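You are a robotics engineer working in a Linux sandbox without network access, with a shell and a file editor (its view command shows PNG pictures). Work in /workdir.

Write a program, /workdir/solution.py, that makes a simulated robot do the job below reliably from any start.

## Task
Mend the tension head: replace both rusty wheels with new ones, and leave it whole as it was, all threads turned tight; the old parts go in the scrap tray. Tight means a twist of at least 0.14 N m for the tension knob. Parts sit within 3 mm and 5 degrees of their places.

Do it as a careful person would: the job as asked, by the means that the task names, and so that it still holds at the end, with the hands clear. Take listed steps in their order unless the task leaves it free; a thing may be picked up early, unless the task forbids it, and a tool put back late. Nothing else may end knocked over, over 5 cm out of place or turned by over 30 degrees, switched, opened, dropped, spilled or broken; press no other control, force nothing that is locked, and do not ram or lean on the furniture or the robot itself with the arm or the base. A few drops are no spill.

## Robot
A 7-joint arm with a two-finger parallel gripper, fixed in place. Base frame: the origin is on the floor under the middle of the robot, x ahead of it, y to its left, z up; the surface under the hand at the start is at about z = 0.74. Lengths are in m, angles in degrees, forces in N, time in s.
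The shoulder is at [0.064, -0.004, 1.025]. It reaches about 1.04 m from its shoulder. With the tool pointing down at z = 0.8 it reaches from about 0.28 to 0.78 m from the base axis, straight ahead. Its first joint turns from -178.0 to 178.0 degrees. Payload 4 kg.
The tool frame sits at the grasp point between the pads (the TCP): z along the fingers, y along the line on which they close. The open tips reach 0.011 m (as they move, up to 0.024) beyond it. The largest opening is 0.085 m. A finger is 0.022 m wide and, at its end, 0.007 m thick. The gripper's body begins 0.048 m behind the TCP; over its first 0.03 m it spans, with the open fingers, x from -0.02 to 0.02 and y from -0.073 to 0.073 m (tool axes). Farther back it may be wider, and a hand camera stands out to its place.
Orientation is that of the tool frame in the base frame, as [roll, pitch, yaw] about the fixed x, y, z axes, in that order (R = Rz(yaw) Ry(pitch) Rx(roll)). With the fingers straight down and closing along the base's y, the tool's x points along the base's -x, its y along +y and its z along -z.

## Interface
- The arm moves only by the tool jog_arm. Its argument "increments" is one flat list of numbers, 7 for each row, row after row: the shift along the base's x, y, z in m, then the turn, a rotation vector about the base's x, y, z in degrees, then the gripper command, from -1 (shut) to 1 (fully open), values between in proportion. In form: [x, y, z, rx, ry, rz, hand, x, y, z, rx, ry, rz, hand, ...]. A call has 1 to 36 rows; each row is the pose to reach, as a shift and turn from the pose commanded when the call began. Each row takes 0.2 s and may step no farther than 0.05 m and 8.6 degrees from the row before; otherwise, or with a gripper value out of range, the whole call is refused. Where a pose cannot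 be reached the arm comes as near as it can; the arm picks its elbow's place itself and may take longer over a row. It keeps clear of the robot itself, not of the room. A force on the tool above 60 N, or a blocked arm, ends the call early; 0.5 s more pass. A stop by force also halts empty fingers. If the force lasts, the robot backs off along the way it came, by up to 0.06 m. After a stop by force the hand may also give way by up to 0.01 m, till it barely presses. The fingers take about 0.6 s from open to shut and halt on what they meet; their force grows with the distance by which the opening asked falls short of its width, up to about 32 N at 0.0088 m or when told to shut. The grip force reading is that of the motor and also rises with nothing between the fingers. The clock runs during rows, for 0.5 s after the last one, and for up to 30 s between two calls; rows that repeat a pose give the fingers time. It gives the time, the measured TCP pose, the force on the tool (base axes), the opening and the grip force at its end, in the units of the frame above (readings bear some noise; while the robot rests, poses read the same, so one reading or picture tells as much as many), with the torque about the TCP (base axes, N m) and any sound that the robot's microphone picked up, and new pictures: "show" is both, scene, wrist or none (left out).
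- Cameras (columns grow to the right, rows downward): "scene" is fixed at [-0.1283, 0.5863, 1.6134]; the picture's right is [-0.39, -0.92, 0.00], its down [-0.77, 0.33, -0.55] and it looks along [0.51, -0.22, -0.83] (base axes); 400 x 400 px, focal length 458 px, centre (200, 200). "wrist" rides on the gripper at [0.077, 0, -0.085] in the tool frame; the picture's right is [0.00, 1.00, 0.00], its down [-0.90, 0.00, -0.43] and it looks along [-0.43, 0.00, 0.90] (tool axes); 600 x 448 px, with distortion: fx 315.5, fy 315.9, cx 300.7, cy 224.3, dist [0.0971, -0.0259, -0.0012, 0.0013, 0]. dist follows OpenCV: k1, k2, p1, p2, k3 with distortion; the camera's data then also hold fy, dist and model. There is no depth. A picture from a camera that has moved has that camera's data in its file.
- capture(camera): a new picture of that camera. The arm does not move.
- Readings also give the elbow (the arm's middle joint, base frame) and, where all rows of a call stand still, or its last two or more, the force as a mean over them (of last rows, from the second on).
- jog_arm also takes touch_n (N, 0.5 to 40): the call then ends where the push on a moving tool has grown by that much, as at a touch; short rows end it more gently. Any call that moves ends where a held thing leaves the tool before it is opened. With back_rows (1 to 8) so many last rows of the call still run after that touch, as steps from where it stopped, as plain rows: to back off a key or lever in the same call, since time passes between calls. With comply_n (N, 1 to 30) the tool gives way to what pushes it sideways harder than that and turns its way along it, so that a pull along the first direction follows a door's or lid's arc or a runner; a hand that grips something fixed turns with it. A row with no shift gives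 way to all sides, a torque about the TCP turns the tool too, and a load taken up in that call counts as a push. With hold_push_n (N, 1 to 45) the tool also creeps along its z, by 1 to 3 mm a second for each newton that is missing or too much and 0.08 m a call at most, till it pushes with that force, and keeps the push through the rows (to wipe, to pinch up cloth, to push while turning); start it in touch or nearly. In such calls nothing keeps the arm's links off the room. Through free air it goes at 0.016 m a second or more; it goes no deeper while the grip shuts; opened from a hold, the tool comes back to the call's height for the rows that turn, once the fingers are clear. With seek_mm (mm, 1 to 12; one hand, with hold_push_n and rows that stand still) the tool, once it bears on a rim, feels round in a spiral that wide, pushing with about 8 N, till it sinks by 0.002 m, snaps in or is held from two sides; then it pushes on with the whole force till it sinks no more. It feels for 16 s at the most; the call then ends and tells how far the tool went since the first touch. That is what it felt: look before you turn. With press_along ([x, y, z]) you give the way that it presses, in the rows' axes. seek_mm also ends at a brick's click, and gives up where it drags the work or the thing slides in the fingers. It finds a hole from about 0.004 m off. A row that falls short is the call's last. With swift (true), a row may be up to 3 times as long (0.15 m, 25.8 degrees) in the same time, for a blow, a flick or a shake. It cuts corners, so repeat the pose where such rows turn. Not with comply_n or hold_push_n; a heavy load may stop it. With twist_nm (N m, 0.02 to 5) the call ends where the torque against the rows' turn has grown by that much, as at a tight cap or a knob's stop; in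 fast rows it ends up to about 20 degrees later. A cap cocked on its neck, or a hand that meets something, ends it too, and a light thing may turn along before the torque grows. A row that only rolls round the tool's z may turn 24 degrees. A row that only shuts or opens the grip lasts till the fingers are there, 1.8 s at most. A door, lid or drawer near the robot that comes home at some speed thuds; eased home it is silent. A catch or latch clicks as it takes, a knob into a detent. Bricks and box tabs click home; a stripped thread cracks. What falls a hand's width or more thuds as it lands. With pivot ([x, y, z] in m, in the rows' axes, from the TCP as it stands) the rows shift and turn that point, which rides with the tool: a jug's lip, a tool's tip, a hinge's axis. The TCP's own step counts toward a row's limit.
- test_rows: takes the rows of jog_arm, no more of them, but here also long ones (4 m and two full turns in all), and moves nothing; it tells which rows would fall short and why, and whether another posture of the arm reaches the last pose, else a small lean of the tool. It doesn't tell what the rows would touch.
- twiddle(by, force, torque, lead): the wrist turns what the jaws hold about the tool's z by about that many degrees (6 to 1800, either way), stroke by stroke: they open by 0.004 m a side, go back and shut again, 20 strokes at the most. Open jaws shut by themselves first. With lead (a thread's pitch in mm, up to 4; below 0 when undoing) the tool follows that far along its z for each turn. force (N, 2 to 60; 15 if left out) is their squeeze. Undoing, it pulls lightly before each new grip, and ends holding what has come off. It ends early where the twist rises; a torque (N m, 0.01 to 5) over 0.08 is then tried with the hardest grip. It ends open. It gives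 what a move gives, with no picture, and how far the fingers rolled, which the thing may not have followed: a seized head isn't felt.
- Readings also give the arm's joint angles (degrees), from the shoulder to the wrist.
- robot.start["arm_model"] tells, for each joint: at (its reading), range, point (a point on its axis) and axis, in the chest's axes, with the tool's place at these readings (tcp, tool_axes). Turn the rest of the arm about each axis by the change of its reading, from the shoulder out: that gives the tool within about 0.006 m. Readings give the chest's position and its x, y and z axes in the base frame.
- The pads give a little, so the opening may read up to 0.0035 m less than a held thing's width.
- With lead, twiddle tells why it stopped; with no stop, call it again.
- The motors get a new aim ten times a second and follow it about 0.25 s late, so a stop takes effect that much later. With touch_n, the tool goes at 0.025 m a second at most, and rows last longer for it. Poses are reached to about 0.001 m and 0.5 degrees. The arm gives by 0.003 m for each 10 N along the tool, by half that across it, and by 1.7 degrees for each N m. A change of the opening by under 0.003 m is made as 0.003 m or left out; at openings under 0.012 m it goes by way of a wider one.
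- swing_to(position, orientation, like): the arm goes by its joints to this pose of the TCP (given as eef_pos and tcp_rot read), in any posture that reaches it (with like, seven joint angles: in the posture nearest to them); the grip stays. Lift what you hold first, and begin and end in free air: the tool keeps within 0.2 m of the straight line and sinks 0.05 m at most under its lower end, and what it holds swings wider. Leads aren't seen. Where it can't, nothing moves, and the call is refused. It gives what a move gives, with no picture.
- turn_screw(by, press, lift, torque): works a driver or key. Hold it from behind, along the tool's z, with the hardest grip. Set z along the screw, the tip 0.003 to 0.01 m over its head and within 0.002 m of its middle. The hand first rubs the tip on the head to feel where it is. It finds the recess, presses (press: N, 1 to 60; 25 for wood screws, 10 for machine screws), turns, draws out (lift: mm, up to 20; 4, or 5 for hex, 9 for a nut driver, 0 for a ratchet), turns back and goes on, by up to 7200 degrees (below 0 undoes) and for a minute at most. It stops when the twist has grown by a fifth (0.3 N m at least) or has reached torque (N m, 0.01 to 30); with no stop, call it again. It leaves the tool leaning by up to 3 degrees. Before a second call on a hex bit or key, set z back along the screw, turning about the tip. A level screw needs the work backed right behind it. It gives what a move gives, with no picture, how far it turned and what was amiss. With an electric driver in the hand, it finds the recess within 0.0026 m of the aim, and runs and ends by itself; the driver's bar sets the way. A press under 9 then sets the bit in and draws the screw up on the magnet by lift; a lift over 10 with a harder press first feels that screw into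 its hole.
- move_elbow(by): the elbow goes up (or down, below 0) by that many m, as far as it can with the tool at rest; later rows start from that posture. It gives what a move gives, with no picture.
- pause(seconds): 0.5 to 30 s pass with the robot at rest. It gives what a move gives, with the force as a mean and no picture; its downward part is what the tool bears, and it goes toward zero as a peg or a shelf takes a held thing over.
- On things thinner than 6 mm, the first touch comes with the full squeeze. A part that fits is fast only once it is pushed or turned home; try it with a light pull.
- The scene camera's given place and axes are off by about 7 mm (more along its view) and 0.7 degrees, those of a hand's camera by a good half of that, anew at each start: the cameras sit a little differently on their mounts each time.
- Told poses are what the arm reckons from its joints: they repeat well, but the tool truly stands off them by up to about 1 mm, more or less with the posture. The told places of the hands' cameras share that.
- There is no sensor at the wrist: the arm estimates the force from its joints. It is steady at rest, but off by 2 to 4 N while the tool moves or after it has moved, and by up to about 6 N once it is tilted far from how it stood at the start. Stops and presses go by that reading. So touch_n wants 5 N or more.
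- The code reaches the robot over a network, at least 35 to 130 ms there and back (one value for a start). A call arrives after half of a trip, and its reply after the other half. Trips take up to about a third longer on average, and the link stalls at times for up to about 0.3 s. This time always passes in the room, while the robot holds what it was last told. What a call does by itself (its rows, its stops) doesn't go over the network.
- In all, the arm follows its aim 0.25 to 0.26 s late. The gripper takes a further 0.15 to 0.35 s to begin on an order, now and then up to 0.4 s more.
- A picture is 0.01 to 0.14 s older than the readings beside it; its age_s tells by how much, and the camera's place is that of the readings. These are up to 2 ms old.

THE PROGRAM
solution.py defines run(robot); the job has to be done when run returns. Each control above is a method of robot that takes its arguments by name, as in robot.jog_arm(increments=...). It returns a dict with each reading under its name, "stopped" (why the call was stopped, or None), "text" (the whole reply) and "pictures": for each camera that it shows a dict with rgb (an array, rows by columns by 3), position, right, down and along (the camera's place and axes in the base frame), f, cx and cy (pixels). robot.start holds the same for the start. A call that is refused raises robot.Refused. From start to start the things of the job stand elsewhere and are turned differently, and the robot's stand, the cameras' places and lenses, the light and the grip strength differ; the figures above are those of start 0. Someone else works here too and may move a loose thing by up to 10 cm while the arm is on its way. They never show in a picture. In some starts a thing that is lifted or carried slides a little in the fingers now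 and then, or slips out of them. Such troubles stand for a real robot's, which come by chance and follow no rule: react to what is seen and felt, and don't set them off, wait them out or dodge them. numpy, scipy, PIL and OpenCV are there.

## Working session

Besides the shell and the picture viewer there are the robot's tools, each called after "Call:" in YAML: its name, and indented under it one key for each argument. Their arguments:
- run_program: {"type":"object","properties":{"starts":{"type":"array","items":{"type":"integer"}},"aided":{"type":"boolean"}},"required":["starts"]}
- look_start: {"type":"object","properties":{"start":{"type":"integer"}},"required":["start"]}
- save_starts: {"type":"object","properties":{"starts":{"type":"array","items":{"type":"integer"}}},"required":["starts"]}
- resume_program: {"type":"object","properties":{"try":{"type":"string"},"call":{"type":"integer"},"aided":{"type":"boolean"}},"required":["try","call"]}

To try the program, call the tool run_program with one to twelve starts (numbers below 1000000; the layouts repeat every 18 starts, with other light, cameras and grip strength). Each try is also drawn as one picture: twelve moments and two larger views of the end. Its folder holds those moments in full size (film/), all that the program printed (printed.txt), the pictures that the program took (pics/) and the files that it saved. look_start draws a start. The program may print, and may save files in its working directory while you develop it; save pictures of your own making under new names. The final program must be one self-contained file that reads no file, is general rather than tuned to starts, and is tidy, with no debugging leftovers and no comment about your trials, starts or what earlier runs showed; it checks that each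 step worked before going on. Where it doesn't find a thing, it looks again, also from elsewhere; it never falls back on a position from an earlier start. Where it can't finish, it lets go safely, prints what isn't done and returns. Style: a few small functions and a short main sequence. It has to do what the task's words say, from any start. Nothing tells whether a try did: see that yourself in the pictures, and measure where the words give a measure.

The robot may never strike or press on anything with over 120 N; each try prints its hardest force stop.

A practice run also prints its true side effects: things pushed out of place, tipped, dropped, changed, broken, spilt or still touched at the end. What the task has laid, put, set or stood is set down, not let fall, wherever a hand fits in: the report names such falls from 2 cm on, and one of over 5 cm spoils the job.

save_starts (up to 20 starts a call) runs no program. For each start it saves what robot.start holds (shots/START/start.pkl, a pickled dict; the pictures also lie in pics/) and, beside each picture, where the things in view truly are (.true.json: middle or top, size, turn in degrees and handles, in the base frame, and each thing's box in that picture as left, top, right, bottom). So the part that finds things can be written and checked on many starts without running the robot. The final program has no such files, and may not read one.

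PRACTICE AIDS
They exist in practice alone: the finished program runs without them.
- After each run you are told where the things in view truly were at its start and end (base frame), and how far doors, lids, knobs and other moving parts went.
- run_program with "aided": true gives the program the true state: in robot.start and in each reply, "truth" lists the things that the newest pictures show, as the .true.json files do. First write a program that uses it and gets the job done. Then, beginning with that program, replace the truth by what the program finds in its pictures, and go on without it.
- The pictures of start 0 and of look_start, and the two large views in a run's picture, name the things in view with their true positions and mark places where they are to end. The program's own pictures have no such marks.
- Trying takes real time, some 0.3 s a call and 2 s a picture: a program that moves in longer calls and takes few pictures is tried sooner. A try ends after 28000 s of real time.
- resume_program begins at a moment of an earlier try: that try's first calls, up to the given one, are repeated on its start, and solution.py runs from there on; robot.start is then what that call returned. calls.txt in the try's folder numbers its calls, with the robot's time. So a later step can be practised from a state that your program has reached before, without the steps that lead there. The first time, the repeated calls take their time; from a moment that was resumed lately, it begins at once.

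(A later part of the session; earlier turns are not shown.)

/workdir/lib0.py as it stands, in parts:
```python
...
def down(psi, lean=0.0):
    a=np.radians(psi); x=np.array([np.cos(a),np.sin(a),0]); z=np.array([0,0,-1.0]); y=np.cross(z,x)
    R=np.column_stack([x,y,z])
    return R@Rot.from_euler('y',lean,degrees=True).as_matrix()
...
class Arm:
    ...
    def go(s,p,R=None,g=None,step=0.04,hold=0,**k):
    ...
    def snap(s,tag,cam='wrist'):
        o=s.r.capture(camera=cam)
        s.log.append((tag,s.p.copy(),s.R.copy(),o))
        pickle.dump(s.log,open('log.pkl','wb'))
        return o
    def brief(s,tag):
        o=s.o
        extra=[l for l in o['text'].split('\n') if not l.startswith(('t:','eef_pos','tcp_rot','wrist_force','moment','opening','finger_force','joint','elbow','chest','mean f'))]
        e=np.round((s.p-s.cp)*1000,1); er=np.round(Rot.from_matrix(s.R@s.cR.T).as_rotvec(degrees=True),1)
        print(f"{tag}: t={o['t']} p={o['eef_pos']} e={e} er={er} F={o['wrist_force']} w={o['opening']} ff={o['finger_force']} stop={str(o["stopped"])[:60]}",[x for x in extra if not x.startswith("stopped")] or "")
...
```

Call:
resume_program:
  try: "007_start0"
  call: 154
  aided: true

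```text
start 0: the program ran to its end; ended at 679 s after 94 calls; force stops 0; side effects: tension knob1 is still touched; picture: runs/008_start0/film.png
truly, at the start (base frame, m): tension wheel middle [0.588, 0.211, 0.749], turned -148.0 degrees; pressure disc middle [0.331, 0.475, 0.803], turned -45.0 degrees; spring barrel middle [0.331, 0.475, 0.818], turned -45.0 degrees; tension wheel middle [0.379, 0.427, 0.793], turned -45.0 degrees; pressure disc middle [0.379, 0.427, 0.803], turned -45.0 degrees; spring barrel middle [0.379, 0.427, 0.818], turned -45.0 degrees; tension wheel middle [0.631, 0.144, 0.749], turned -148.0 degrees; pressure disc middle [0.427, 0.379, 0.803], turned -45.0 degrees; spring barrel middle [0.427, 0.379, 0.818], turned -45.0 degrees; tension wheel middle [0.475, 0.331, 0.793], turned -45.0 degrees; pressure disc middle [0.475, 0.331, 0.803], turned -45.0 degrees; spring barrel middle [0.475, 0.331, 0.818], turned -45.0 degrees; tension knob middle [0.331, 0.475, 0.838], turned -45.0 degrees; tension knob middle [0.379, 0.427, 0.838], turned -45.0 degrees; tension knob middle [0.427, 0.379, 0.838], turned -45.0 degrees; tension knob middle [0.475, 0.331, 0.838], turned -45.0 degrees
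truly, at the end (base frame, m): tension wheel middle [0.588, 0.211, 0.749], turned -148.0 degrees; pressure disc middle [0.331, 0.475, 0.803], turned -45.0 degrees; spring barrel middle [0.331, 0.475, 0.818], turned -45.0 degrees; tension wheel middle [0.379, 0.427, 0.793], turned -45.0 degrees; pressure disc middle [0.379, 0.427, 0.803], turned -45.0 degrees; spring barrel middle [0.379, 0.427, 0.818], turned -45.0 degrees; tension wheel middle [0.631, 0.144, 0.749], turned -148.0 degrees; pressure disc middle [0.427, 0.379, 0.803], turned -45.0 degrees; spring barrel middle [0.427, 0.379, 0.818], turned -45.0 degrees; tension wheel middle [0.475, 0.331, 0.793], turned -45.0 degrees; pressure disc middle [0.475, 0.331, 0.803], turned -45.0 degrees; spring barrel middle [0.475, 0.331, 0.818], turned -45.0 degrees; tension knob middle [0.331, 0.475, 0.838], turned -45.0 degrees; tension knob middle [0.379, 0.427, 0.838], turned -45.0 degrees; tension knob middle [0.427, 0.379, 0.838], turned -45.0 degrees; tension knob middle [0.475, 0.331, 0.838], turned -45.0 degrees
02, 0.42] w 0.0261 [(-45.0, 0.838)] None []
tight 128 128.7 Mz [0.28, -0.09, 0.36] w 0.0264 [(-45.0, 0.839)] None []
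tight 127 128.1 Mz [0.27, -0.17, 0.35] w 0.0264 [(-45.0, 0.838)] None []
tight 124 124.8 Mz [0.34, -0.17, 0.3] w 0.0267 [(-45.0, 0.839)] None []
tight 121 121.6 Mz [0.28, -0.12, 0.38] w 0.0267 [(-45.0, 0.839)] None []
tight 118 118.7 Mz [0.4, -0.2, 0.29] w 0.0267 [(-45.0, 0.838)] None []
tight 115 115.7 Mz [0.42, -0.18, 0.18] w 0.0267 [(-45.0, 0.838)] None []
tight 112 112.4 Mz [0.33, -0.2, 0.14] w 0.0267 [(-45.0, 0.838)] None []
tight 109 109.3 Mz [0.37, -0.04, 0.14] w 0.0267 [(-45.0, 0.838)] None []
tight 106 106.3 Mz [0.14, -0.16, 0.11] w 0.0264 [(-45.0, 0.839)] None []
tight 103 103.1 Mz [0.09, -0.33, 0.08] w 0.0261 [(-45.0, 0.839)] None []
shut: t=652.5 p=[0.3787, 0.4271, 0.8557] e=[-0.3  0.  -0.3] er=[ 0.1  0.1 -0. ] F=[0.3, 0.8, 1.0] w=0.0255 ff=31.4 stop=None 
undo2 136 135.5 Mz [0.11, -0.07, -0.37] w 0.0255 [(-44.0, 0.839)] None []
undo2 137 136.6 Mz [0.11, -0.13, -0.37] w 0.0255 [(-43.0, 0.839)] None []
undo2 138 137.7 Mz [0.3, -0.13, -0.33] w 0.0255 [(-42.0, 0.839)] None []
undo2 139 138.7 Mz [0.22, -0.11, -0.41] w 0.0255 [(-41.0, 0.839)] None []
undo2 140 139.7 Mz [0.16, -0.02, -0.53] w 0.0255 [(-40.0, 0.839)] None []
undo2 141 140.7 Mz [0.28, -0.02, -0.42] w 0.0255 [(-39.0, 0.839)] None []
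undo2 142 141.7 Mz [0.29, -0.03, -0.4] w 0.0255 [(-38.0, 0.839)] None []
undo2 143 142.3 Mz [0.3, -0.05, -0.36] w 0.0255 [(-38.0, 0.839)] None []
undo2 144 143.5 Mz [0.23, -0.09, -0.3] w 0.0255 [(-37.0, 0.839)] None []
undo2 145 144.6 Mz [0.24, -0.17, -0.36] w 0.0255 [(-35.0, 0.839)] None []
redo2 144 144.4 Mz [0.26, -0.18, 0.05] w 0.0255 [(-36.0, 0.839)] None []
redo2 143 143.3 Mz [0.17, -0.16, 0.22] w 0.0255 [(-37.0, 0.839)] None []
redo2 142 142.7 Mz [0.17, -0.2, 0.2] w 0.0255 [(-37.0, 0.839)] None []
redo2 141 141.6 Mz [0.11, -0.24, 0.21] w 0.0255 [(-38.0, 0.839)] None []
redo2 140 140.5 Mz [0.15, -0.2, 0.2] w 0.0255 [(-40.0, 0.839)] None []
redo2 139 139.4 Mz [0.19, -0.18, 0.13] w 0.0255 [(-41.0, 0.839)] None []
redo2 138 138.4 Mz [0.09, -0.19, 0.1] w 0.0255 [(-42.0, 0.839)] None []
redo2 137 137.4 Mz [0.11, -0.14, 0.18] w 0.0255 [(-43.0, 0.839)] None []
redo2 136 136.3 Mz [0.2, -0.2, 0.15] w 0.0255 [(-44.0, 0.839)] None []
redo2 135 135.8 Mz [0.23, -0.11, 0.18] w 0.0255 [(-44.0, 0.839)] None []
redo2 134 134.8 Mz [0.24, -0.17, 0.35] w 0.0255 [(-45.0, 0.838)] None []
redo2 133 134.1 Mz [0.29, -0.19, 0.5] w 0.0255 [(-45.0, 0.838)] None []
```

```bash
cd /workdir; cut -c1-230 runs/008_start0/printed.txt | head -30
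```

```text
at: t=613.0 p=[0.3303, 0.4749, 0.8553] e=[-0.6 -0.3 -0.7] er=[0.1 0.  0.4] F=[-1.7, -1.1, 0.1] w=0.0429 ff=0.0 stop=None 
free 133 133.0 Mz [0.21, -0.13, -0.09] w 0.0429  None []
free 131 131.1 Mz [0.26, -0.17, -0.14] w 0.0429  None []
free 129 129.1 Mz [0.43, 0.05, -0.09] w 0.0429  None []
free 127 127.3 Mz [0.13, -0.07, -0.06] w 0.0429  None []
free 125 125.0 Mz [0.26, 0.08, -0.07] w 0.0429  None []
free 127 126.9 Mz [0.2, 0.04, -0.06] w 0.0429  None []
free 129 128.9 Mz [0.16, -0.07, -0.01] w 0.0429  None []
free 131 131.1 Mz [0.27, -0.03, -0.14] w 0.0429  None []
free 133 133.0 Mz [0.21, -0.03, -0.16] w 0.0429  None []
free 135 135.0 Mz [0.26, -0.1, -0.11] w 0.0429  None []
shut: t=625.9 p=[0.3307, 0.475, 0.856] e=[-0.2 -0.2  0. ] er=[ 0.2 -0.1  0.1] F=[-0.7, -1.2, 1.2] w=0.0261 ff=31.8 stop=None 
tight 134 134.5 Mz [0.37, -0.18, 0.08] w 0.0261 [(-42.0, 0.839)] None []
tight 133 133.4 Mz [0.35, -0.3, 0.1] w 0.0261 [(-43.0, 0.839)] None []
tight 132 132.4 Mz [0.32, -0.14, 0.21] w 0.0261 [(-44.0, 0.839)] None []
tight 131 131.4 Mz [0.26, -0.07, 0.11] w 0.0261 [(-45.0, 0.839)] None []
tight 130 130.9 Mz [0.27, -0.08, 0.45] w 0.0261 [(-45.0, 0.838)] None []
tight 129 130.0 Mz [0.16, 0.02, 0.42] w 0.0261 [(-45.0, 0.838)] None []
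tight 128 128.7 Mz [0.28, -0.09, 0.36] w 0.0264 [(-45.0, 0.839)] None []
tight 127 128.1 Mz [0.27, -0.17, 0.35] w 0.0264 [(-45.0, 0.838)] None []
tight 124 124.8 Mz [0.34, -0.17, 0.3] w 0.0267 [(-45.0, 0.839)] None []
tight 121 121.6 Mz [0.28, -0.12, 0.38] w 0.0267 [(-45.0, 0.839)] None []
tight 118 118.7 Mz [0.4, -0.2, 0.29] w 0.0267 [(-45.0, 0.838)] None []
tight 115 115.7 Mz [0.42, -0.18, 0.18] w 0.0267 [(-45.0, 0.838)] None []
tight 112 112.4 Mz [0.33, -0.2, 0.14] w 0.0267 [(-45.0, 0.838)] None []
tight 109 109.3 Mz [0.37, -0.04, 0.14] w 0.0267 [(-45.0, 0.838)] None []
tight 106 106.3 Mz [0.14, -0.16, 0.11] w 0.0264 [(-45.0, 0.839)] None []
tight 103 103.1 Mz [0.09, -0.33, 0.08] w 0.0261 [(-45.0, 0.839)] None []
shut: t=652.5 p=[0.3787, 0.4271, 0.8557] e=[-0.3  0.  -0.3] er=[ 0.1  0.1 -0. ] F=[0.3, 0.8, 1.0] w=0.0255 ff=31.4 stop=None 
undo2 136 135.5 Mz [0.11, -0.07, -0.37] w 0.0255 [(-44.0, 0.839)] None []
```

```bash
cd /workdir; cat > v1.py <<'E'
import numpy as np, cv2, pickle, json, time
from scipy.spatial.transform import Rotation as Rot
from scipy import ndimage
TABLE=0.74; PITCH=0.068; KNOB_TOP=0.848
class View:
    def __init__(s,pic,opening=None,mount=np.zeros(6)):
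        s.rgb=pic['rgb'].astype(np.float32); s.pic=pic; s.opening=opening
        ax=np.column_stack([pic['right'],pic['down'],pic['along']])
        s.eye=pic['position']+ax@mount[:3]; s.axes=ax@Rot.from_rotvec(mount[3:]).as_matrix()
    def project(s,P):
        c=(P-s.eye)@s.axes; d=np.maximum(c[...,2],1e-3); x,y=c[...,0]/d,c[...,1]/d
        k1,k2,p1,p2,k3=s.pic.get('dist',np.zeros(5)); r2=np.minimum(x*x+y*y,2.0); k=1+r2*(k1+r2*(k2+r2*k3))
        col=s.pic['cx']+s.pic['f']*(x*k+2*p1*x*y+p2*(r2+2*x*x))
        row=s.pic['cy']+s.pic.get('fy',s.pic['f'])*(y*k+p1*(r2+2*y*y)+2*p2*x*y)
        return col,row
    def plan(s,centre,half,z,res):
        t=np.arange(-round(half/res),round(half/res)+1)*res
        X,Y=np.meshgrid(centre[0]+t,centre[1]+t); P=np.dstack([X,Y,np.full_like(X,z)])
        col,row=s.project(P); h,w=s.rgb.shape[:2]
        seen=(col>2)&(col<w-3)&(row>2)&(row<h-3)
        if s.opening is not None:
            seen&=(row<255)|((row<380)&(abs(col-s.pic['cx'])<s.opening*1100-8))
        img=cv2.remap(s.rgb,col.astype(np.float32),row.astype(np.float32),cv2.INTER_LINEAR,borderMode=cv2.BORDER_REPLICATE)
        return img,seen,P[...,:2]
def disc(r):
    t=np.arange(-int(r)-1,int(r)+2); k=(np.hypot(*np.meshgrid(t,t))<=r).astype(np.float32); return k/k.sum()
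def guess_row(v,centre,half):
    res=0.002
    img,seen,xy=v.plan(centre,half,KNOB_TOP-0.006,res)
    R,G,B=np.moveaxis(img,2,0)
    blue=np.clip(((B-np.maximum(G,R))/(B+G+30)-0.12)/0.12,0,1)*seen
    blue=blue.astype(np.float32)
    inner=cv2.filter2D(blue,-1,disc(0.012/res)); outer=cv2.filter2D(blue,-1,disc(0.034/res))
    sc=inner-1.0*outer
    pk=np.argwhere((sc==ndimage.maximum_filter(sc,9))&(sc>0.35))
    pts=xy[pk[:,0],pk[:,1]]
    best=(0,None)
    for i,a in enumerate(pts):
        for b in pts[:i]:
            d=np.linalg.norm(b-a); m=round(d/PITCH)
            if not 1<=m<=3 or abs(d-m*PITCH)>0.008: continue
            for first in range(4-m):
                row=(a+b)/2+np.outer(np.arange(4)-first-m/2,(b-a)/d*PITCH)
                ij=((row-xy[0,0])/res)[:,::-1].T
                s_=ndimage.map_coordinates(sc,ij,order=1).mean()
                if s_>best[0]: best=(s_,row)
    return best
if __name__=='__main__':
  for i in range(18):
    s=pickle.load(open(f'shots/{i}/start.pkl','rb'))
    tk={tuple(t['centre'][:2]) for c in('scene','wrist') for t in json.load(open(f'shots/{i}/pics/000_{c}.true.json'))['things'] if t['name']=='tension knob'}
    mid=np.mean(list(tk),0); out=[]
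    for c in ('scene','wrist'):
        t=time.time()
        sc,row=guess_row(View(s['pictures'][c],0.085 if c=='wrist' else None),(0,0),0.95)
        out.append((c,round(float(sc),2),None if row is None else np.round((row.mean(0)-mid)*1000),round(time.time()-t,1)))
    print(i,out)
E
python3 v1.py
```

```text
0 [('scene', 0.79, array([-3., -1.]), 0.3), ('wrist', 0.8, array([-1., -1.]), 0.2)]
1 [('scene', 0.78, array([-11.,   3.]), 0.2), ('wrist', 0.57, array([ 35., -47.]), 0.1)]
2 [('scene', 0.79, array([-2., -5.]), 0.1), ('wrist', 0.0, None, 0.1)]
3 [('scene', 0.7, array([-12.,  -2.]), 0.1), ('wrist', 0.74, array([-1., -1.]), 0.1)]
4 [('scene', 0.77, array([-4.,  3.]), 0.1), ('wrist', 0.72, array([-3.,  3.]), 0.1)]
5 [('scene', 0.81, array([-1., -4.]), 0.1), ('wrist', 0.0, None, 0.1)]
6 [('scene', 0.71, array([-14.,   7.]), 0.1), ('wrist', 0.32, array([ 102., -102.]), 0.1)]
7 [('scene', 0.73, array([ 8., 21.]), 0.2), ('wrist', 0.39, array([  96., -101.]), 0.2)]
8 [('scene', 0.75, array([1., 5.]), 0.1), ('wrist', 0.32, array([  97., -107.]), 0.1)]
9 [('scene', 0.75, array([-8.,  3.]), 0.1), ('wrist', 0.35, array([-2., -7.]), 0.1)]
10 [('scene', 0.73, array([-4., -0.]), 0.1), ('wrist', 0.36, array([-113.,   93.]), 0.1)]
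11 [('scene', 0.81, array([-4., 29.]), 0.1), ('wrist', 0.67, array([ 0., -3.]), 0.1)]
12 [('scene', 0.73, array([ -9., -15.]), 0.1), ('wrist', 0.0, None, 0.2)]
13 [('scene', 0.75, array([-3., -1.]), 0.2), ('wrist', 0.79, array([-3.,  3.]), 0.1)]
14 [('scene', 0.81, array([13.,  4.]), 0.1), ('wrist', 0.0, None, 0.2)]
15 [('scene', 0.79, array([ 0., 13.]), 0.1), ('wrist', 0.0, None, 0.1)]
16 [('scene', 0.79, array([-10.,  -3.]), 0.1), ('wrist', 0.37, array([-11.,   1.]), 0.1)]
17 [('scene', 0.79, array([-12.,   7.]), 0.1), ('wrist', 0.26, array([-18.,  -7.]), 0.1)]
```

```bash
cd /workdir; (sed '/^if __name__/,$d' v1.py; cat lib0.py) > solution.py; cat >> solution.py <<'E'

def run(robot):
    a=Arm(robot); a.g=1
    sc,row=guess_row(View(robot.start['pictures']['scene']),(0,0),0.95)
    mid=np.array([*row.mean(0),0]); uu=np.array([*(row[3]-row[0]),0]); uu/=np.linalg.norm(uu); nn=np.cross(Z,uu)
    if nn@mid<0: uu,nn=-uu,-nn
    psi=np.degrees(np.arctan2(nn[1],nn[0]))
    c=mid-nn*0.08+Z*1.05
    a.go(c,down(psi+90)); 
    a.go(c,down(psi)); a.brief('o'); a.snap('over')
    a.go(c-uu*0.15,down(psi)); a.brief('o'); a.snap('over')
    a.go(c+uu*0.2,down(psi)); a.brief('o'); o=a.snap('over')
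    W=[t['centre'] for l in a.log+[(0,0,0,robot.start)] for t in l[3]['truth'] if t['name']=='tension wheel' and t['centre'][2]<0.77]
    c=mid+Z*0.95
    for d in (-90,0,90,150):
        a.go(c,down(psi+d)); a.brief('cal'); a.snap('cal')
    w=np.array(min(W,key=lambda p:np.hypot(*p[:2])))
    a.go(c,down(psi+90))
    a.go(w+Z*0.18,down(psi+90)); a.go(w+Z*0.08); a.brief('w'); a.snap('wheel'); a.go(w+Z*0.18)
    a.go(mid+Z*0.95); a.go(mid-uu*0.102+Z*0.92); a.brief('k'); a.snap('knob')
    a.go(mid-uu*0.19-nn*0.02+Z*0.92); a.brief('s'); a.snap('scrap')
E
```

```text
(no output)
```

Call:
run_program:
  starts: [0,1,2,3,4,5,6,7,8,9,10,11]
  aided: true

```text
start 0: the program ran to its end; ended at 36 s after 25 calls; force stops 0; side effects: none; picture: runs/009_start0/film.png
truly, at the start (base frame, m): tension wheel middle [0.588, 0.211, 0.749], turned -148.0 degrees; pressure disc middle [0.331, 0.475, 0.803], turned -45.0 degrees; spring barrel middle [0.331, 0.475, 0.818], turned -45.0 degrees; tension wheel middle [0.379, 0.427, 0.793], turned -45.0 degrees; pressure disc middle [0.379, 0.427, 0.803], turned -45.0 degrees; spring barrel middle [0.379, 0.427, 0.818], turned -45.0 degrees; tension wheel middle [0.631, 0.144, 0.749], turned -148.0 degrees; pressure disc middle [0.427, 0.379, 0.803], turned -45.0 degrees; spring barrel middle [0.427, 0.379, 0.818], turned -45.0 degrees; tension wheel middle [0.475, 0.331, 0.793], turned -45.0 degrees; pressure disc middle [0.475, 0.331, 0.803], turned -45.0 degrees; spring barrel middle [0.475, 0.331, 0.818], turned -45.0 degrees; tension knob middle [0.331, 0.475, 0.838], turned -45.0 degrees; tension knob middle [0.379, 0.427, 0.838], turned -45.0 degrees; tension knob middle [0.427, 0.379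, 0.838], turned -45.0 degrees; tension knob middle [0.475, 0.331, 0.838], turned -45.0 degrees
truly, at the end (base frame, m): tension wheel middle [0.588, 0.211, 0.749], turned -148.0 degrees; pressure disc middle [0.331, 0.475, 0.803], turned -45.0 degrees; spring barrel middle [0.331, 0.475, 0.818], turned -45.0 degrees; tension wheel middle [0.379, 0.427, 0.793], turned -45.0 degrees; pressure disc middle [0.379, 0.427, 0.803], turned -45.0 degrees; spring barrel middle [0.379, 0.427, 0.818], turned -45.0 degrees; tension wheel middle [0.631, 0.144, 0.749], turned -148.0 degrees; pressure disc middle [0.427, 0.379, 0.803], turned -45.0 degrees; spring barrel middle [0.427, 0.379, 0.818], turned -45.0 degrees; tension wheel middle [0.475, 0.331, 0.793], turned -45.0 degrees; pressure disc middle [0.475, 0.331, 0.803], turned -45.0 degrees; spring barrel middle [0.475, 0.331, 0.818], turned -45.0 degrees; tension knob middle [0.331, 0.475, 0.838], turned -45.0 degrees; tension knob middle [0.379, 0.427, 0.838], turned -45.0 degrees; tension knob middle [0.427, 0.379, 0.838], turned -45.0 degrees; tension knob middle [0.475, 0.331, 0.838], turned -45.0 degrees
o: t=5.0 p=[0.3436, 0.3458, 1.0499] e=[ 0.2  0.4 -0.1] er=[ 0.2  0.1 -0.2] F=[0.5, -0.4, 0.9] w=0.0852 ff=0.1 stop=None 
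o: t=7.2 p=[0.2379, 0.4507, 1.0496] e=[ 0.5 -0.8 -0.4] er=[0.1 0.1 0. ] F=[-0.1, 0.3, 1.4] w=0.0852 ff=0.0 stop=None 
o: t=10.3 p=[0.4852, 0.2041, 1.0502] e=[0.3 0.1 0.2] er=[0.1 0.1 0. ] F=[-0.5, -1.0, 0.8] w=0.0852 ff=0.0 stop=None 
cal: t=13.3 p=[0.4003, 0.4021, 0.9498] e=[ 0.3  0.1 -0.2] er=[-0.2  0.2 -0.1] F=[-0.1, 0.0, 0.4] w=0.0852 ff=0.1 stop=None 
cal: t=16.4 p=[0.4004, 0.4018, 0.9503] e=[ 0.4 -0.2  0.3] er=[ 0.1 -0.2  0.2] F=[0.9, 0.2, 0.5] w=0.0852 ff=0.0 stop=None 
cal: t=19.4 p=[0.4, 0.4019, 0.9501] e=[ 0.  -0.1  0.1] er=[ 0.1 -0.1  0.1] F=[-0.6, -0.9, 1.2] w=0.0852 ff=0.0 stop=None 
cal: t=21.6 p=[0.4005, 0.4022, 0.9497] e=[ 0.5  0.2 -0.3] er=[-0.1 -0.  -0.1] F=[-0.8, -0.9, 1.1] w=0.0852 ff=0.1 stop=None 
w: t=28.4 p=[0.5885, 0.2112, 0.8294] e=[0.5 0.2 0.4] er=[0.2 0.1 0.2] F=[0.4, -1.3, 0.2] w=0.0852 ff=0.1 stop=None 
k: t=33.5 p=[0.3281, 0.4743, 0.9196] e=[ 0.2  0.2 -0.4] er=[ 0.  -0.1  0. ] F=[-0.1, 0.3, 0.2] w=0.0852 ff=0.1 stop=None 
s: t=35.5 p=[0.2525, 0.5218, 0.92] e=[ 1.  -0.4  0. ] er=[0.1 0.  0.1] F=[-0.3, -0.4, 0.6] w=0.0852 ff=0.1 stop=None

start 1: the program ran to its end; ended at 33 s after 25 calls; force stops 0; side effects: none; picture: runs/009_start1/film.png
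truly, at the start (base frame, m): tension wheel middle [0.55, 0.318, 0.749], turned -129.0 degrees; pressure disc middle [0.402, 0.617, 0.803], turned -45.0 degrees; spring barrel middle [0.402, 0.617, 0.818], turned -45.0 degrees; tension wheel middle [0.45, 0.569, 0.793], turned -45.0 degrees; pressure disc middle [0.45, 0.569, 0.803], turned -45.0 degrees; spring barrel middle [0.45, 0.569, 0.818], turned -45.0 degrees; tension wheel middle [0.612, 0.268, 0.749], turned -129.0 degrees; pressure disc middle [0.498, 0.521, 0.803], turned -45.0 degrees; spring barrel middle [0.498, 0.521, 0.818], turned -45.0 degrees; tension wheel middle [0.546, 0.472, 0.793], turned -45.0 degrees; pressure disc middle [0.546, 0.472, 0.803], turned -45.0 degrees; spring barrel middle [0.546, 0.472, 0.818], turned -45.0 degrees; tension knob middle [0.402, 0.617, 0.838], turned -45.0 degrees; tension knob middle [0.45, 0.569, 0.838], turned -45.0 degrees; tension knob middle [0.498, 0.521, 0.838], turned -45.0 degrees; tension knob middle [0.546, 0.472, 0.838], turned -45.0 degrees
truly, at the end (base frame, m): tension wheel middle [0.55, 0.318, 0.749], turned -129.0 degrees; pressure disc middle [0.402, 0.617, 0.803], turned -45.0 degrees; spring barrel middle [0.402, 0.617, 0.818], turned -45.0 degrees; tension wheel middle [0.45, 0.569, 0.793], turned -45.0 degrees; pressure disc middle [0.45, 0.569, 0.803], turned -45.0 degrees; spring barrel middle [0.45, 0.569, 0.818], turned -45.0 degrees; tension wheel middle [0.612, 0.268, 0.749], turned -129.0 degrees; pressure disc middle [0.498, 0.521, 0.803], turned -45.0 degrees; spring barrel middle [0.498, 0.521, 0.818], turned -45.0 degrees; tension wheel middle [0.546, 0.472, 0.793], turned -45.0 degrees; pressure disc middle [0.546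, 0.472, 0.803], turned -45.0 degrees; tension knob middle [0.402, 0.617, 0.838], turned -45.0 degrees; tension knob middle [0.45, 0.569, 0.838], turned -45.0 degrees; tension knob middle [0.498, 0.521, 0.838], turned -45.0 degrees; rusty wheel middle [0.402, 0.617, 0.793], turned -45.0 degrees; rusty wheel middle [0.498, 0.521, 0.793], turned -45.0 degrees
o: t=5.1 p=[0.4055, 0.4911, 1.0504] e=[-0.1 -0.6  0.4] er=[ 0.1  0.2 -0.2] F=[0.9, -0.2, -0.6] w=0.0853 ff=0.0 stop=None 
o: t=6.5 p=[0.3002, 0.5988, 1.0502] e=[-0.5 -0.1  0.2] er=[-0.1  0.1  0. ] F=[0.1, -0.8, 0.1] w=0.0853 ff=0.0 stop=None 
o: t=8.9 p=[0.5455, 0.3492, 1.0508] e=[-0.1  0.4  0.8] er=[0.1 0.3 0.1] F=[0.4, 0.5, -1.1] w=0.0853 ff=0.0 stop=None 
cal: t=12.0 p=[0.463, 0.5477, 0.9497] e=[ 0.2 -0.  -0.3] er=[-0.1  0.   0.2] F=[0.3, 0.9, -0.4] w=0.0853 ff=0.0 stop=None 
cal: t=15.1 p=[0.4632, 0.5474, 0.9502] e=[ 0.4 -0.3  0.2] er=[-0.2 -0.2 -0.1] F=[2.1, -0.1, 0.4] w=0.0853 ff=0.1 stop=None 
cal: t=18.2 p=[0.463, 0.5478, 0.9502] e=[0.2 0.1 0.2] er=[ 0.2 -0.1  0. ] F=[1.3, -0.2, -0.4] w=0.0853 ff=0.0 stop=None 
cal: t=20.4 p=[0.4628, 0.5479, 0.9505] e=[0.  0.2 0.5] er=[0.3 0.1 0.2] F=[1.6, 0.0, -1.4] w=0.0853 ff=0.1 stop=None 
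w: t=25.7 p=[0.5508, 0.3183, 0.8292] e=[0.8 0.3 0.2] er=[ 0.1 -0.1  0.1] F=[1.5, -0.3, 1.2] w=0.0853 ff=0.1 stop=None 
k: t=30.1 p=[0.3918, 0.62, 0.9199] e=[ 0.4 -0.6 -0.1] er=[-0.1 -0.2  0.1] F=[1.1, -0.3, 0.5] w=0.0853 ff=0.0 stop=None 
s: t=32.5 p=[0.339, 0.6513, 0.9204] e=[ 23.4 -18.2   0.4] er=[ 0.4 -0.4  0.1] F=[1.0, 0.4, -0.2] w=0.0853 ff=0.1 stop=None ['out of reach, approached as far as the arm can: row 3 (row 3: joint 4 at its end (1 is at the shoulder); short by 0.031 m and 0.0 degrees)']

start 2: the program ran to its end; ended at 34 s after 25 calls; force stops 0; side effects: none; picture: runs/009_start2/film.png
truly, at the start (base frame, m): tension wheel middle [0.545, 0.311, 0.749], turned -161.0 degrees; pressure disc middle [0.295, 0.581, 0.803], turned -45.0 degrees; tension wheel middle [0.344, 0.533, 0.793], turned -45.0 degrees; pressure disc middle [0.344, 0.533, 0.803], turned -45.0 degrees; spring barrel middle [0.344, 0.533, 0.818], turned -45.0 degrees; tension wheel middle [0.571, 0.235, 0.749], turned -161.0 degrees; pressure disc middle [0.392, 0.485, 0.803], turned -45.0 degrees; spring barrel middle [0.392, 0.485, 0.818], turned -45.0 degrees; tension wheel middle [0.44, 0.437, 0.793], turned -45.0 degrees; pressure disc middle [0.44, 0.437, 0.803], turned -45.0 degrees; spring barrel middle [0.44, 0.437, 0.818], turned -45.0 degrees; tension knob middle [0.295, 0.581, 0.838], turned -45.0 degrees; tension knob middle [0.344, 0.533, 0.838], turned -45.0 degrees; tension knob middle [0.392, 0.485, 0.838], turned -45.0 degrees; tension knob middle [0.44, 0.437, 0.838], turned -45.0 degrees; rusty wheel middle [0.295, 0.581, 0.793], turned -45.0 degrees
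truly, at the end (base frame, m): tension wheel middle [0.545, 0.311, 0.749], turned -161.0 degrees; pressure disc middle [0.295, 0.581, 0.803], turned -45.0 degrees; spring barrel middle [0.295, 0.581, 0.818], turned -45.0 degrees; tension wheel middle [0.344, 0.533, 0.793], turned -45.0 degrees; pressure disc middle [0.344, 0.533, 0.803], turned -45.0 degrees; spring barrel middle [0.344, 0.533, 0.818], turned -45.0 degrees; tension wheel middle [0.571, 0.235, 0.749], turned -161.0 degrees; pressure disc middle [0.392, 0.485, 0.803], turned -45.0 degrees; spring barrel middle [0.392, 0.485, 0.818], turned -45.0 degrees; tension wheel middle [0.44, 0.437, 0.793], turned -45.0 degrees; pressure disc middle [0.44, 0.437, 0.803], turned -45.0 degrees; tension knob middle [0.295, 0.581, 0.838], turned -45.0 degrees; tension knob middle [0.344, 0.533, 0.838], turned -45.0 degrees; tension knob middle [0.392, 0.485, 0.838], turned -45.0 degrees; tension knob middle [0.44, 0.437, 0.838], turned -45.0 degrees; rusty wheel middle [0.295, 0.581, 0.793], turned -45.0 degrees
o: t=6.9 p=[0.3095, 0.4471, 1.0501] e=[ 0.1 -0.4  0.1] er=[-0.   0.1  0.2] F=[0.5, -0.6, 1.1] w=0.0853 ff=0.0 stop=None 
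o: t=8.3 p=[0.2036, 0.5535, 1.0503] e=[ 0.3 -0.   0.3] er=[-0.2 -0.1  0. ] F=[-0.7, 0.4, 1.9] w=0.0853 ff=0.0 stop=None 
o: t=10.7 p=[0.4514, 0.306, 1.0499] e=[ 0.6 -0.1 -0.1] er=[0.1 0.3 0.1] F=[0.4, -0.1, -1.3] w=0.0853 ff=0.1 stop=None 
cal: t=13.7 p=[0.3659, 0.5046, 0.9508] e=[-0.1  0.6  0.8] er=[ 0. -0.  0.] F=[0.5, 0.8, 2.2] w=0.0853 ff=0.1 stop=None 
cal: t=16.7 p=[0.3662, 0.5046, 0.9498] e=[ 0.2  0.6 -0.2] er=[-0.2  0.1  0. ] F=[-1.2, -1.6, 1.5] w=0.0853 ff=0.0 stop=None 
cal: t=19.7 p=[0.3656, 0.5042, 0.9506] e=[-0.4  0.2  0.6] er=[-0.  -0.1 -0.1] F=[-1.8, 0.1, 2.3] w=0.0853 ff=0.1 stop=None 
cal: t=21.9 p=[0.366, 0.5039, 0.9508] e=[ 0.  -0.1  0.8] er=[0.1 0.  0.3] F=[0.5, 1.0, -0.5] w=0.0853 ff=0.1 stop=None 
w: t=27.6 p=[0.5709, 0.2347, 0.8292] e=[-0.1 -0.3  0.2] er=[-0.1  0.1  0. ] F=[-1.0, -0.6, 2.3] w=0.0853 ff=0.0 stop=None 
k: t=32.4 p=[0.2937, 0.5761, 0.9199] e=[-0.1 -0.1 -0.1] er=[-0.2 -0.1  0.1] F=[-1.0, -1.2, 1.9] w=0.0853 ff=0.0 stop=None 
s: t=33.6 p=[0.2176, 0.6243, 0.9202] e=[0.1 0.1 0.2] er=[-0.2 -0.1  0.1] F=[-0.3, 0.5, 1.2] w=0.0853 ff=0.0 stop=None

start 3: the program ran to its end; ended at 31 s after 25 calls; force stops 0; side effects: none; picture: runs/009_start3/film.png
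truly, at the start (base frame, m): tension wheel middle [0.602, 0.216, 0.749], turned -137.0 degrees; pressure disc middle [0.366, 0.511, 0.803], turned -45.0 degrees; spring barrel middle [0.366, 0.511, 0.818], turned -45.0 degrees; tension wheel middle [0.414, 0.463, 0.793], turned -45.0 degrees; pressure disc middle [0.414, 0.463, 0.803], turned -45.0 degrees; spring barrel middle [0.414, 0.463, 0.818], turned -45.0 degrees; tension wheel middle [0.656, 0.158, 0.749], turned -137.0 degrees; pressure disc middle [0.462, 0.414, 0.803], turned -45.0 degrees; spring barrel middle [0.462, 0.414, 0.818], turned -45.0 degrees; tension wheel middle [0.51, 0.366, 0.793], turned -45.0 degrees; pressure disc middle [0.51, 0.366, 0.803], turned -45.0 degrees; spring barrel middle [0.51, 0.366, 0.818], turned -45.0 degrees; tension knob middle [0.366, 0.511, 0.838], turned -45.0 degrees; tension knob middle [0.414, 0.463, 0.838], turned -45.0 degrees; tension knob middle [0.462, 0.414, 0.838], turned -45.0 degrees; tension knob middle [0.51, 0.366, 0.838], turned -45.0 degrees
truly, at the end (base frame, m): tension wheel middle [0.602, 0.216, 0.749], turned -137.0 degrees; pressure disc middle [0.366, 0.511, 0.803], turned -45.0 degrees; spring barrel middle [0.366, 0.511, 0.818], turned -45.0 degrees; tension wheel middle [0.414, 0.463, 0.793], turned -45.0 degrees; pressure disc middle [0.414, 0.463, 0.803], turned -45.0 degrees; spring barrel middle [0.414, 0.463, 0.818], turned -45.0 degrees; tension wheel middle [0.656, 0.158, 0.749], turned -137.0 degrees; pressure disc middle [0.462, 0.414, 0.803], turned -45.0 degrees; spring barrel middle [0.462, 0.414, 0.818], turned -45.0 degrees; tension wheel middle [0.51, 0.366, 0.793], turned -45.0 degrees; pressure disc middle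 [0.51, 0.366, 0.803], turned -45.0 degrees; spring barrel middle [0.51, 0.366, 0.818], turned -45.0 degrees; tension knob middle [0.366, 0.511, 0.838], turned -45.0 degrees; tension knob middle [0.414, 0.463, 0.838], turned -45.0 degrees; tension knob middle [0.462, 0.414, 0.838], turned -45.0 degrees; tension knob middle [0.51, 0.366, 0.838], turned -45.0 degrees
o: t=4.9 p=[0.3695, 0.3795, 1.0503] e=[-0.2 -0.1  0.3] er=[-0.   0.3 -0.2] F=[1.1, -2.5, -0.3] w=0.0852 ff=0.0 stop=None 
o: t=6.3 p=[0.2619, 0.4842, 1.0497] e=[-0.7 -0.4 -0.3] er=[-0.1  0.1 -0. ] F=[1.7, -2.4, -1.4] w=0.0852 ff=0.1 stop=None 
o: t=8.7 p=[0.5132, 0.2392, 1.0498] e=[ 0.6 -0.5 -0.2] er=[ 0.1  0.2 -0. ] F=[0.6, 0.5, 0.5] w=0.0852 ff=0.1 stop=None 
cal: t=11.7 p=[0.4256, 0.4362, 0.95] e=[-0.1 -0.6  0. ] er=[-0.1 -0.1 -0. ] F=[0.8, -2.3, 0.7] w=0.0852 ff=0.2 stop=None 
cal: t=14.7 p=[0.4261, 0.4364, 0.95] e=[ 0.4 -0.4  0. ] er=[0.1 0.1 0.1] F=[0.4, -1.8, -1.0] w=0.0852 ff=0.1 stop=None 
cal: t=17.7 p=[0.4259, 0.4362, 0.9503] e=[ 0.2 -0.6  0.3] er=[-0.1 -0.1 -0. ] F=[1.5, -1.1, -0.4] w=0.0852 ff=0.0 stop=None 
cal: t=19.9 p=[0.4263, 0.4363, 0.9497] e=[ 0.6 -0.5 -0.3] er=[ 0.1 -0.2 -0.1] F=[1.4, -0.3, -0.9] w=0.0852 ff=0.1 stop=None 
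w: t=25.4 p=[0.6026, 0.216, 0.8299] e=[0.6 0.  0.9] er=[-0.1  0.1  0.2] F=[0.9, 0.3, 1.1] w=0.0852 ff=0.0 stop=None 
k: t=30.1 p=[0.3538, 0.5076, 0.9203] e=[ 1.  -0.5  0.3] er=[-0.2 -0.1  0.1] F=[2.9, -3.5, -1.1] w=0.0852 ff=0.0 stop=None 
s: t=31.3 p=[0.2765, 0.5554, 0.9205] e=[ 0.5 -0.   0.5] er=[-0.1 -0.   0.1] F=[1.3, -3.6, -3.2] w=0.0852 ff=0.0 stop=None

start 4: the program ran to its end; ended at 35 s after 25 calls; force stops 0; side effects: none; picture: runs/009_start4/film.png
truly, at the start (base frame, m): tension wheel middle [0.706, 0.171, 0.749], turned -98.0 degrees; pressure disc middle [0.472, 0.475, 0.803], turned -45.0 degrees; spring barrel middle [0.472, 0.475, 0.818], turned -45.0 degrees; tension wheel middle [0.52, 0.427, 0.793], turned -45.0 degrees; pressure disc middle [0.52, 0.427, 0.803], turned -45.0 degrees; spring barrel middle [0.52, 0.427, 0.818], turned -45.0 degrees; tension wheel middle [0.785, 0.161, 0.749], turned -98.0 degrees; pressure disc middle [0.568, 0.379, 0.803], turned -45.0 degrees; spring barrel middle [0.568, 0.379, 0.818], turned -45.0 degrees; tension wheel middle [0.617, 0.331, 0.793], turned -45.0 degrees; pressure disc middle [0.617, 0.331, 0.803], turned -45.0 degrees; spring barrel middle [0.617, 0.331, 0.818], turned -45.0 degrees; tension knob middle [0.472, 0.475, 0.838], turned -45.0 degrees; tension knob middle [0.52, 0.427, 0.838], turned -45.0 degrees; tension knob middle [0.568, 0.379, 0.838], turned -45.0 degrees; tension knob middle [0.617, 0.331, 0.838], turned -45.0 degrees
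truly, at the end (base frame, m): tension wheel middle [0.706, 0.171, 0.749], turned -98.0 degrees; pressure disc middle [0.472, 0.475, 0.803], turned -45.0 degrees; spring barrel middle [0.472, 0.475, 0.818], turned -45.0 degrees; tension wheel middle [0.52, 0.427, 0.793], turned -45.0 degrees; pressure disc middle [0.52, 0.427, 0.803], turned -45.0 degrees; spring barrel middle [0.52, 0.427, 0.818], turned -45.0 degrees; pressure disc middle [0.568, 0.379, 0.803], turned -45.0 degrees; spring barrel middle [0.568, 0.379, 0.818], turned -45.0 degrees; tension wheel middle [0.617, 0.331, 0.793], turned -45.0 degrees; pressure disc middle [0.617, 0.331, 0.803], turned -45.0 degrees; spring barrel middle [0.617, 0.331, 0.818], turned -45.0 degrees; tension knob middle [0.472, 0.475, 0.838], turned -45.0 degrees; tension knob middle [0.52, 0.427, 0.838], turned -45.0 degrees; tension knob middle [0.568, 0.379, 0.838], turned -45.0 degrees; tension knob middle [0.617, 0.331, 0.838], turned -45.0 degrees; rusty wheel middle [0.472, 0.475, 0.793], turned -45.0 degrees
o: t=4.9 p=[0.4836, 0.3493, 1.0503] e=[ 0.1 -0.1  0.3] er=[-0.1  0.1  0.1] F=[0.4, -0.6, 0.1] w=0.0851 ff=0.1 stop=None 
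o: t=6.4 p=[0.3774, 0.4552, 1.0504] e=[-0.  -0.3  0.4] er=[-0.2 -0.1  0. ] F=[1.4, -0.4, 0.4] w=0.0851 ff=0.0 stop=None 
o: t=8.8 p=[0.6254, 0.2081, 1.05] e=[0.5 0.1 0. ] er=[0.1 0.1 0.2] F=[1.3, -0.7, 1.6] w=0.0851 ff=0.0 stop=None 
cal: t=11.9 p=[0.5406, 0.4056, 0.9508] e=[ 0.6 -0.4  0.8] er=[ 0.1 -0.1 -0.1] F=[0.5, -0.6, 0.6] w=0.0851 ff=0.2 stop=None 
cal: t=15.1 p=[0.5398, 0.4059, 0.9501] e=[-0.2 -0.1  0.1] er=[-0.1 -0.1  0.2] F=[2.1, 0.1, 0.8] w=0.0851 ff=0.0 stop=None 
cal: t=18.2 p=[0.5403, 0.4053, 0.9496] e=[ 0.3 -0.7 -0.4] er=[-0.2 -0.1  0.4] F=[1.7, -1.0, -0.6] w=0.0851 ff=0.1 stop=None 
cal: t=20.5 p=[0.5399, 0.4065, 0.95] e=[-0.1  0.5  0. ] er=[-0.2 -0.1  0.3] F=[0.2, 0.1, 0.3] w=0.0851 ff=0.0 stop=None 
w: t=26.9 p=[0.7062, 0.1717, 0.8297] e=[0.2 0.7 0.7] er=[-0.2  0.1  0.1] F=[2.1, -0.2, 0.0] w=0.0851 ff=0.0 stop=None 
k: t=33.2 p=[0.4688, 0.4773, 0.9199] e=[ 0.9 -0.8 -0.1] er=[-0.2  0.1  0.1] F=[2.6, -1.2, 0.4] w=0.0851 ff=0.1 stop=None 
s: t=34.6 p=[0.3919, 0.5254, 0.92] e=[ 0.4 -0.8  0. ] er=[-0.1 -0.   0.1] F=[0.7, -1.7, -0.2] w=0.0851 ff=0.0 stop=None

start 5: the program ran to its end; ended at 36 s after 25 calls; force stops 0; side effects: none; picture: runs/009_start5/film.png
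truly, at the start (base frame, m): tension wheel middle [0.659, 0.24, 0.749], turned -99.0 degrees; pressure disc middle [0.437, 0.511, 0.803], turned -45.0 degrees; tension wheel middle [0.485, 0.463, 0.793], turned -45.0 degrees; pressure disc middle [0.485, 0.463, 0.803], turned -45.0 degrees; tension wheel middle [0.738, 0.228, 0.749], turned -99.0 degrees; pressure disc middle [0.533, 0.414, 0.803], turned -45.0 degrees; tension wheel middle [0.581, 0.366, 0.793], turned -45.0 degrees; pressure disc middle [0.581, 0.366, 0.803], turned -45.0 degrees; spring barrel middle [0.581, 0.366, 0.818], turned -45.0 degrees; tension knob middle [0.437, 0.511, 0.838], turned -45.0 degrees; tension knob middle [0.485, 0.463, 0.838], turned -45.0 degrees; tension knob middle [0.533, 0.414, 0.838], turned -45.0 degrees; tension knob middle [0.581, 0.366, 0.838], turned -45.0 degrees; rusty wheel middle [0.437, 0.511, 0.793], turned -45.0 degrees; rusty wheel middle [0.533, 0.414, 0.793], turned -45.0 degrees; tension scrap top [0.311, 0.636, 0.744], turned -45.0 degrees
truly, at the end (base frame, m): tension wheel middle [0.659, 0.24, 0.749], turned -99.0 degrees; pressure disc middle [0.437, 0.511, 0.803], turned -45.0 degrees; spring barrel middle [0.437, 0.511, 0.818], turned -45.0 degrees; tension wheel middle [0.485, 0.463, 0.793], turned -45.0 degrees; pressure disc middle [0.485, 0.463, 0.803], turned -45.0 degrees; spring barrel middle [0.485, 0.463, 0.818], turned -45.0 degrees; tension wheel middle [0.738, 0.228, 0.749], turned -99.0 degrees; pressure disc middle [0.533, 0.414, 0.803], turned -45.0 degrees; spring barrel middle [0.533, 0.414, 0.818], turned -45.0 degrees; tension wheel middle [0.581, 0.366, 0.793], turned -45.0 degrees; pressure disc middle [0.581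, 0.366, 0.803], turned -45.0 degrees; tension knob middle [0.437, 0.511, 0.838], turned -45.0 degrees; tension knob middle [0.485, 0.463, 0.838], turned -45.0 degrees; tension knob middle [0.533, 0.414, 0.838], turned -45.0 degrees; tension knob middle [0.581, 0.366, 0.838], turned -45.0 degrees; rusty wheel middle [0.437, 0.511, 0.793], turned -45.0 degrees
o: t=5.9 p=[0.4507, 0.3778, 1.0504] e=[-0.6  0.3  0.4] er=[ 0.1  0.2 -0. ] F=[0.3, 0.1, -0.7] w=0.0853 ff=0.1 stop=None 
o: t=7.4 p=[0.3454, 0.484, 1.0498] e=[ 0.1  0.4 -0.2] er=[-0.1  0.  -0.1] F=[0.2, -0.1, 0.7] w=0.0853 ff=0.0 stop=None 
o: t=10.6 p=[0.5918, 0.2375, 1.0497] e=[-1.   1.4 -0.3] er=[-0.2 -0.1  0. ] F=[0.5, 0.8, -0.2] w=0.0853 ff=0.0 stop=None 
cal: t=14.4 p=[0.5084, 0.4336, 0.9499] e=[ 0.5 -0.5 -0.1] er=[-0.1  0.  -0.1] F=[-1.3, 1.0, 0.5] w=0.0853 ff=0.1 stop=None 
cal: t=18.2 p=[0.508, 0.4339, 0.9502] e=[ 0.1 -0.2  0.2] er=[-0.1 -0.   0. ] F=[0.5, 2.4, 0.3] w=0.0853 ff=0.1 stop=None 
cal: t=21.4 p=[0.5081, 0.4343, 0.9499] e=[ 0.2  0.2 -0.1] er=[-0.   0.  -0.1] F=[-0.9, 1.5, -0.5] w=0.0853 ff=0.0 stop=None 
cal: t=23.6 p=[0.5083, 0.4338, 0.9504] e=[ 0.4 -0.3  0.4] er=[ 0.2 -0.  -0.1] F=[0.7, 1.2, -1.3] w=0.0853 ff=0.1 stop=None 
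w: t=29.0 p=[0.6588, 0.2395, 0.8298] e=[-0.2 -0.5  0.8] er=[-0.1 -0.1 -0.2] F=[-0.1, 1.6, -0.5] w=0.0853 ff=0.1 stop=None 
k: t=34.9 p=[0.4366, 0.5057, 0.9208] e=[ 0.8 -0.5  0.8] er=[-0.   0.  -0.1] F=[-0.2, 0.4, -0.3] w=0.0853 ff=0.0 stop=None 
s: t=36.3 p=[0.3598, 0.5543, 0.9202] e=[0.4 0.  0.2] er=[-0.   0.  -0.1] F=[0.6, 0.5, -0.1] w=0.0853 ff=0.2 stop=None

start 6: the program ran to its end; ended at 38 s after 25 calls; force stops 0; side effects: none; picture: runs/009_start6/film.png
truly, at the start (base frame, m): tension wheel middle [0.528, 0.305, 0.749], turned -122.0 degrees; pressure disc middle [0.225, 0.511, 0.803], turned -45.0 degrees; spring barrel middle [0.225, 0.511, 0.818], turned -45.0 degrees; tension wheel middle [0.273, 0.463, 0.793], turned -45.0 degrees; pressure disc middle [0.273, 0.463, 0.803], turned -45.0 degrees; spring barrel middle [0.273, 0.463, 0.818], turned -45.0 degrees; tension wheel middle [0.596, 0.262, 0.749], turned -122.0 degrees; pressure disc middle [0.321, 0.414, 0.803], turned -45.0 degrees; spring barrel middle [0.321, 0.414, 0.818], turned -45.0 degrees; tension wheel middle [0.369, 0.366, 0.793], turned -45.0 degrees; pressure disc middle [0.369, 0.366, 0.803], turned -45.0 degrees; spring barrel middle [0.369, 0.366, 0.818], turned -45.0 degrees; tension knob middle [0.225, 0.511, 0.838], turned -45.0 degrees; tension knob middle [0.273, 0.463, 0.838], turned -45.0 degrees; tension knob middle [0.321, 0.414, 0.838], turned -45.0 degrees; tension knob middle [0.369, 0.366, 0.838], turned -45.0 degrees
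truly, at the end (base frame, m): tension wheel middle [0.528, 0.305, 0.749], turned -122.0 degrees; pressure disc middle [0.225, 0.511, 0.803], turned -45.0 degrees; spring barrel middle [0.225, 0.511, 0.818], turned -45.0 degrees; tension wheel middle [0.273, 0.463, 0.793], turned -45.0 degrees; pressure disc middle [0.273, 0.463, 0.803], turned -45.0 degrees; spring barrel middle [0.273, 0.463, 0.818], turned -45.0 degrees; tension wheel middle [0.596, 0.262, 0.749], turned -122.0 degrees; pressure disc middle [0.321, 0.414, 0.803], turned -45.0 degrees; spring barrel middle [0.321, 0.414, 0.818], turned -45.0 degrees; tension wheel middle [0.369, 0.366, 0.793], turned -45.0 degrees; pressure disc middle [0.369, 0.366, 0.803], turned -45.0 degrees; spring barrel middle [0.369, 0.366, 0.818], turned -45.0 degrees; tension knob middle [0.225, 0.511, 0.838], turned -45.0 degrees; tension knob middle [0.273, 0.463, 0.838], turned -45.0 degrees; tension knob middle [0.321, 0.414, 0.838], turned -45.0 degrees; tension knob middle [0.369, 0.366, 0.838], turned -45.0 degrees
o: t=5.4 p=[0.2282, 0.3874, 1.0497] e=[ 0.2 -0.  -0.3] er=[-0.   0.1 -0.3] F=[-0.1, -1.7, 0.4] w=0.0851 ff=0.1 stop=None 
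o: t=7.6 p=[0.1196, 0.4899, 1.0498] e=[ 0.9 -0.3 -0.2] er=[-0.1  0.1 -0.1] F=[1.5, 0.0, -0.1] w=0.0851 ff=0.1 stop=None 
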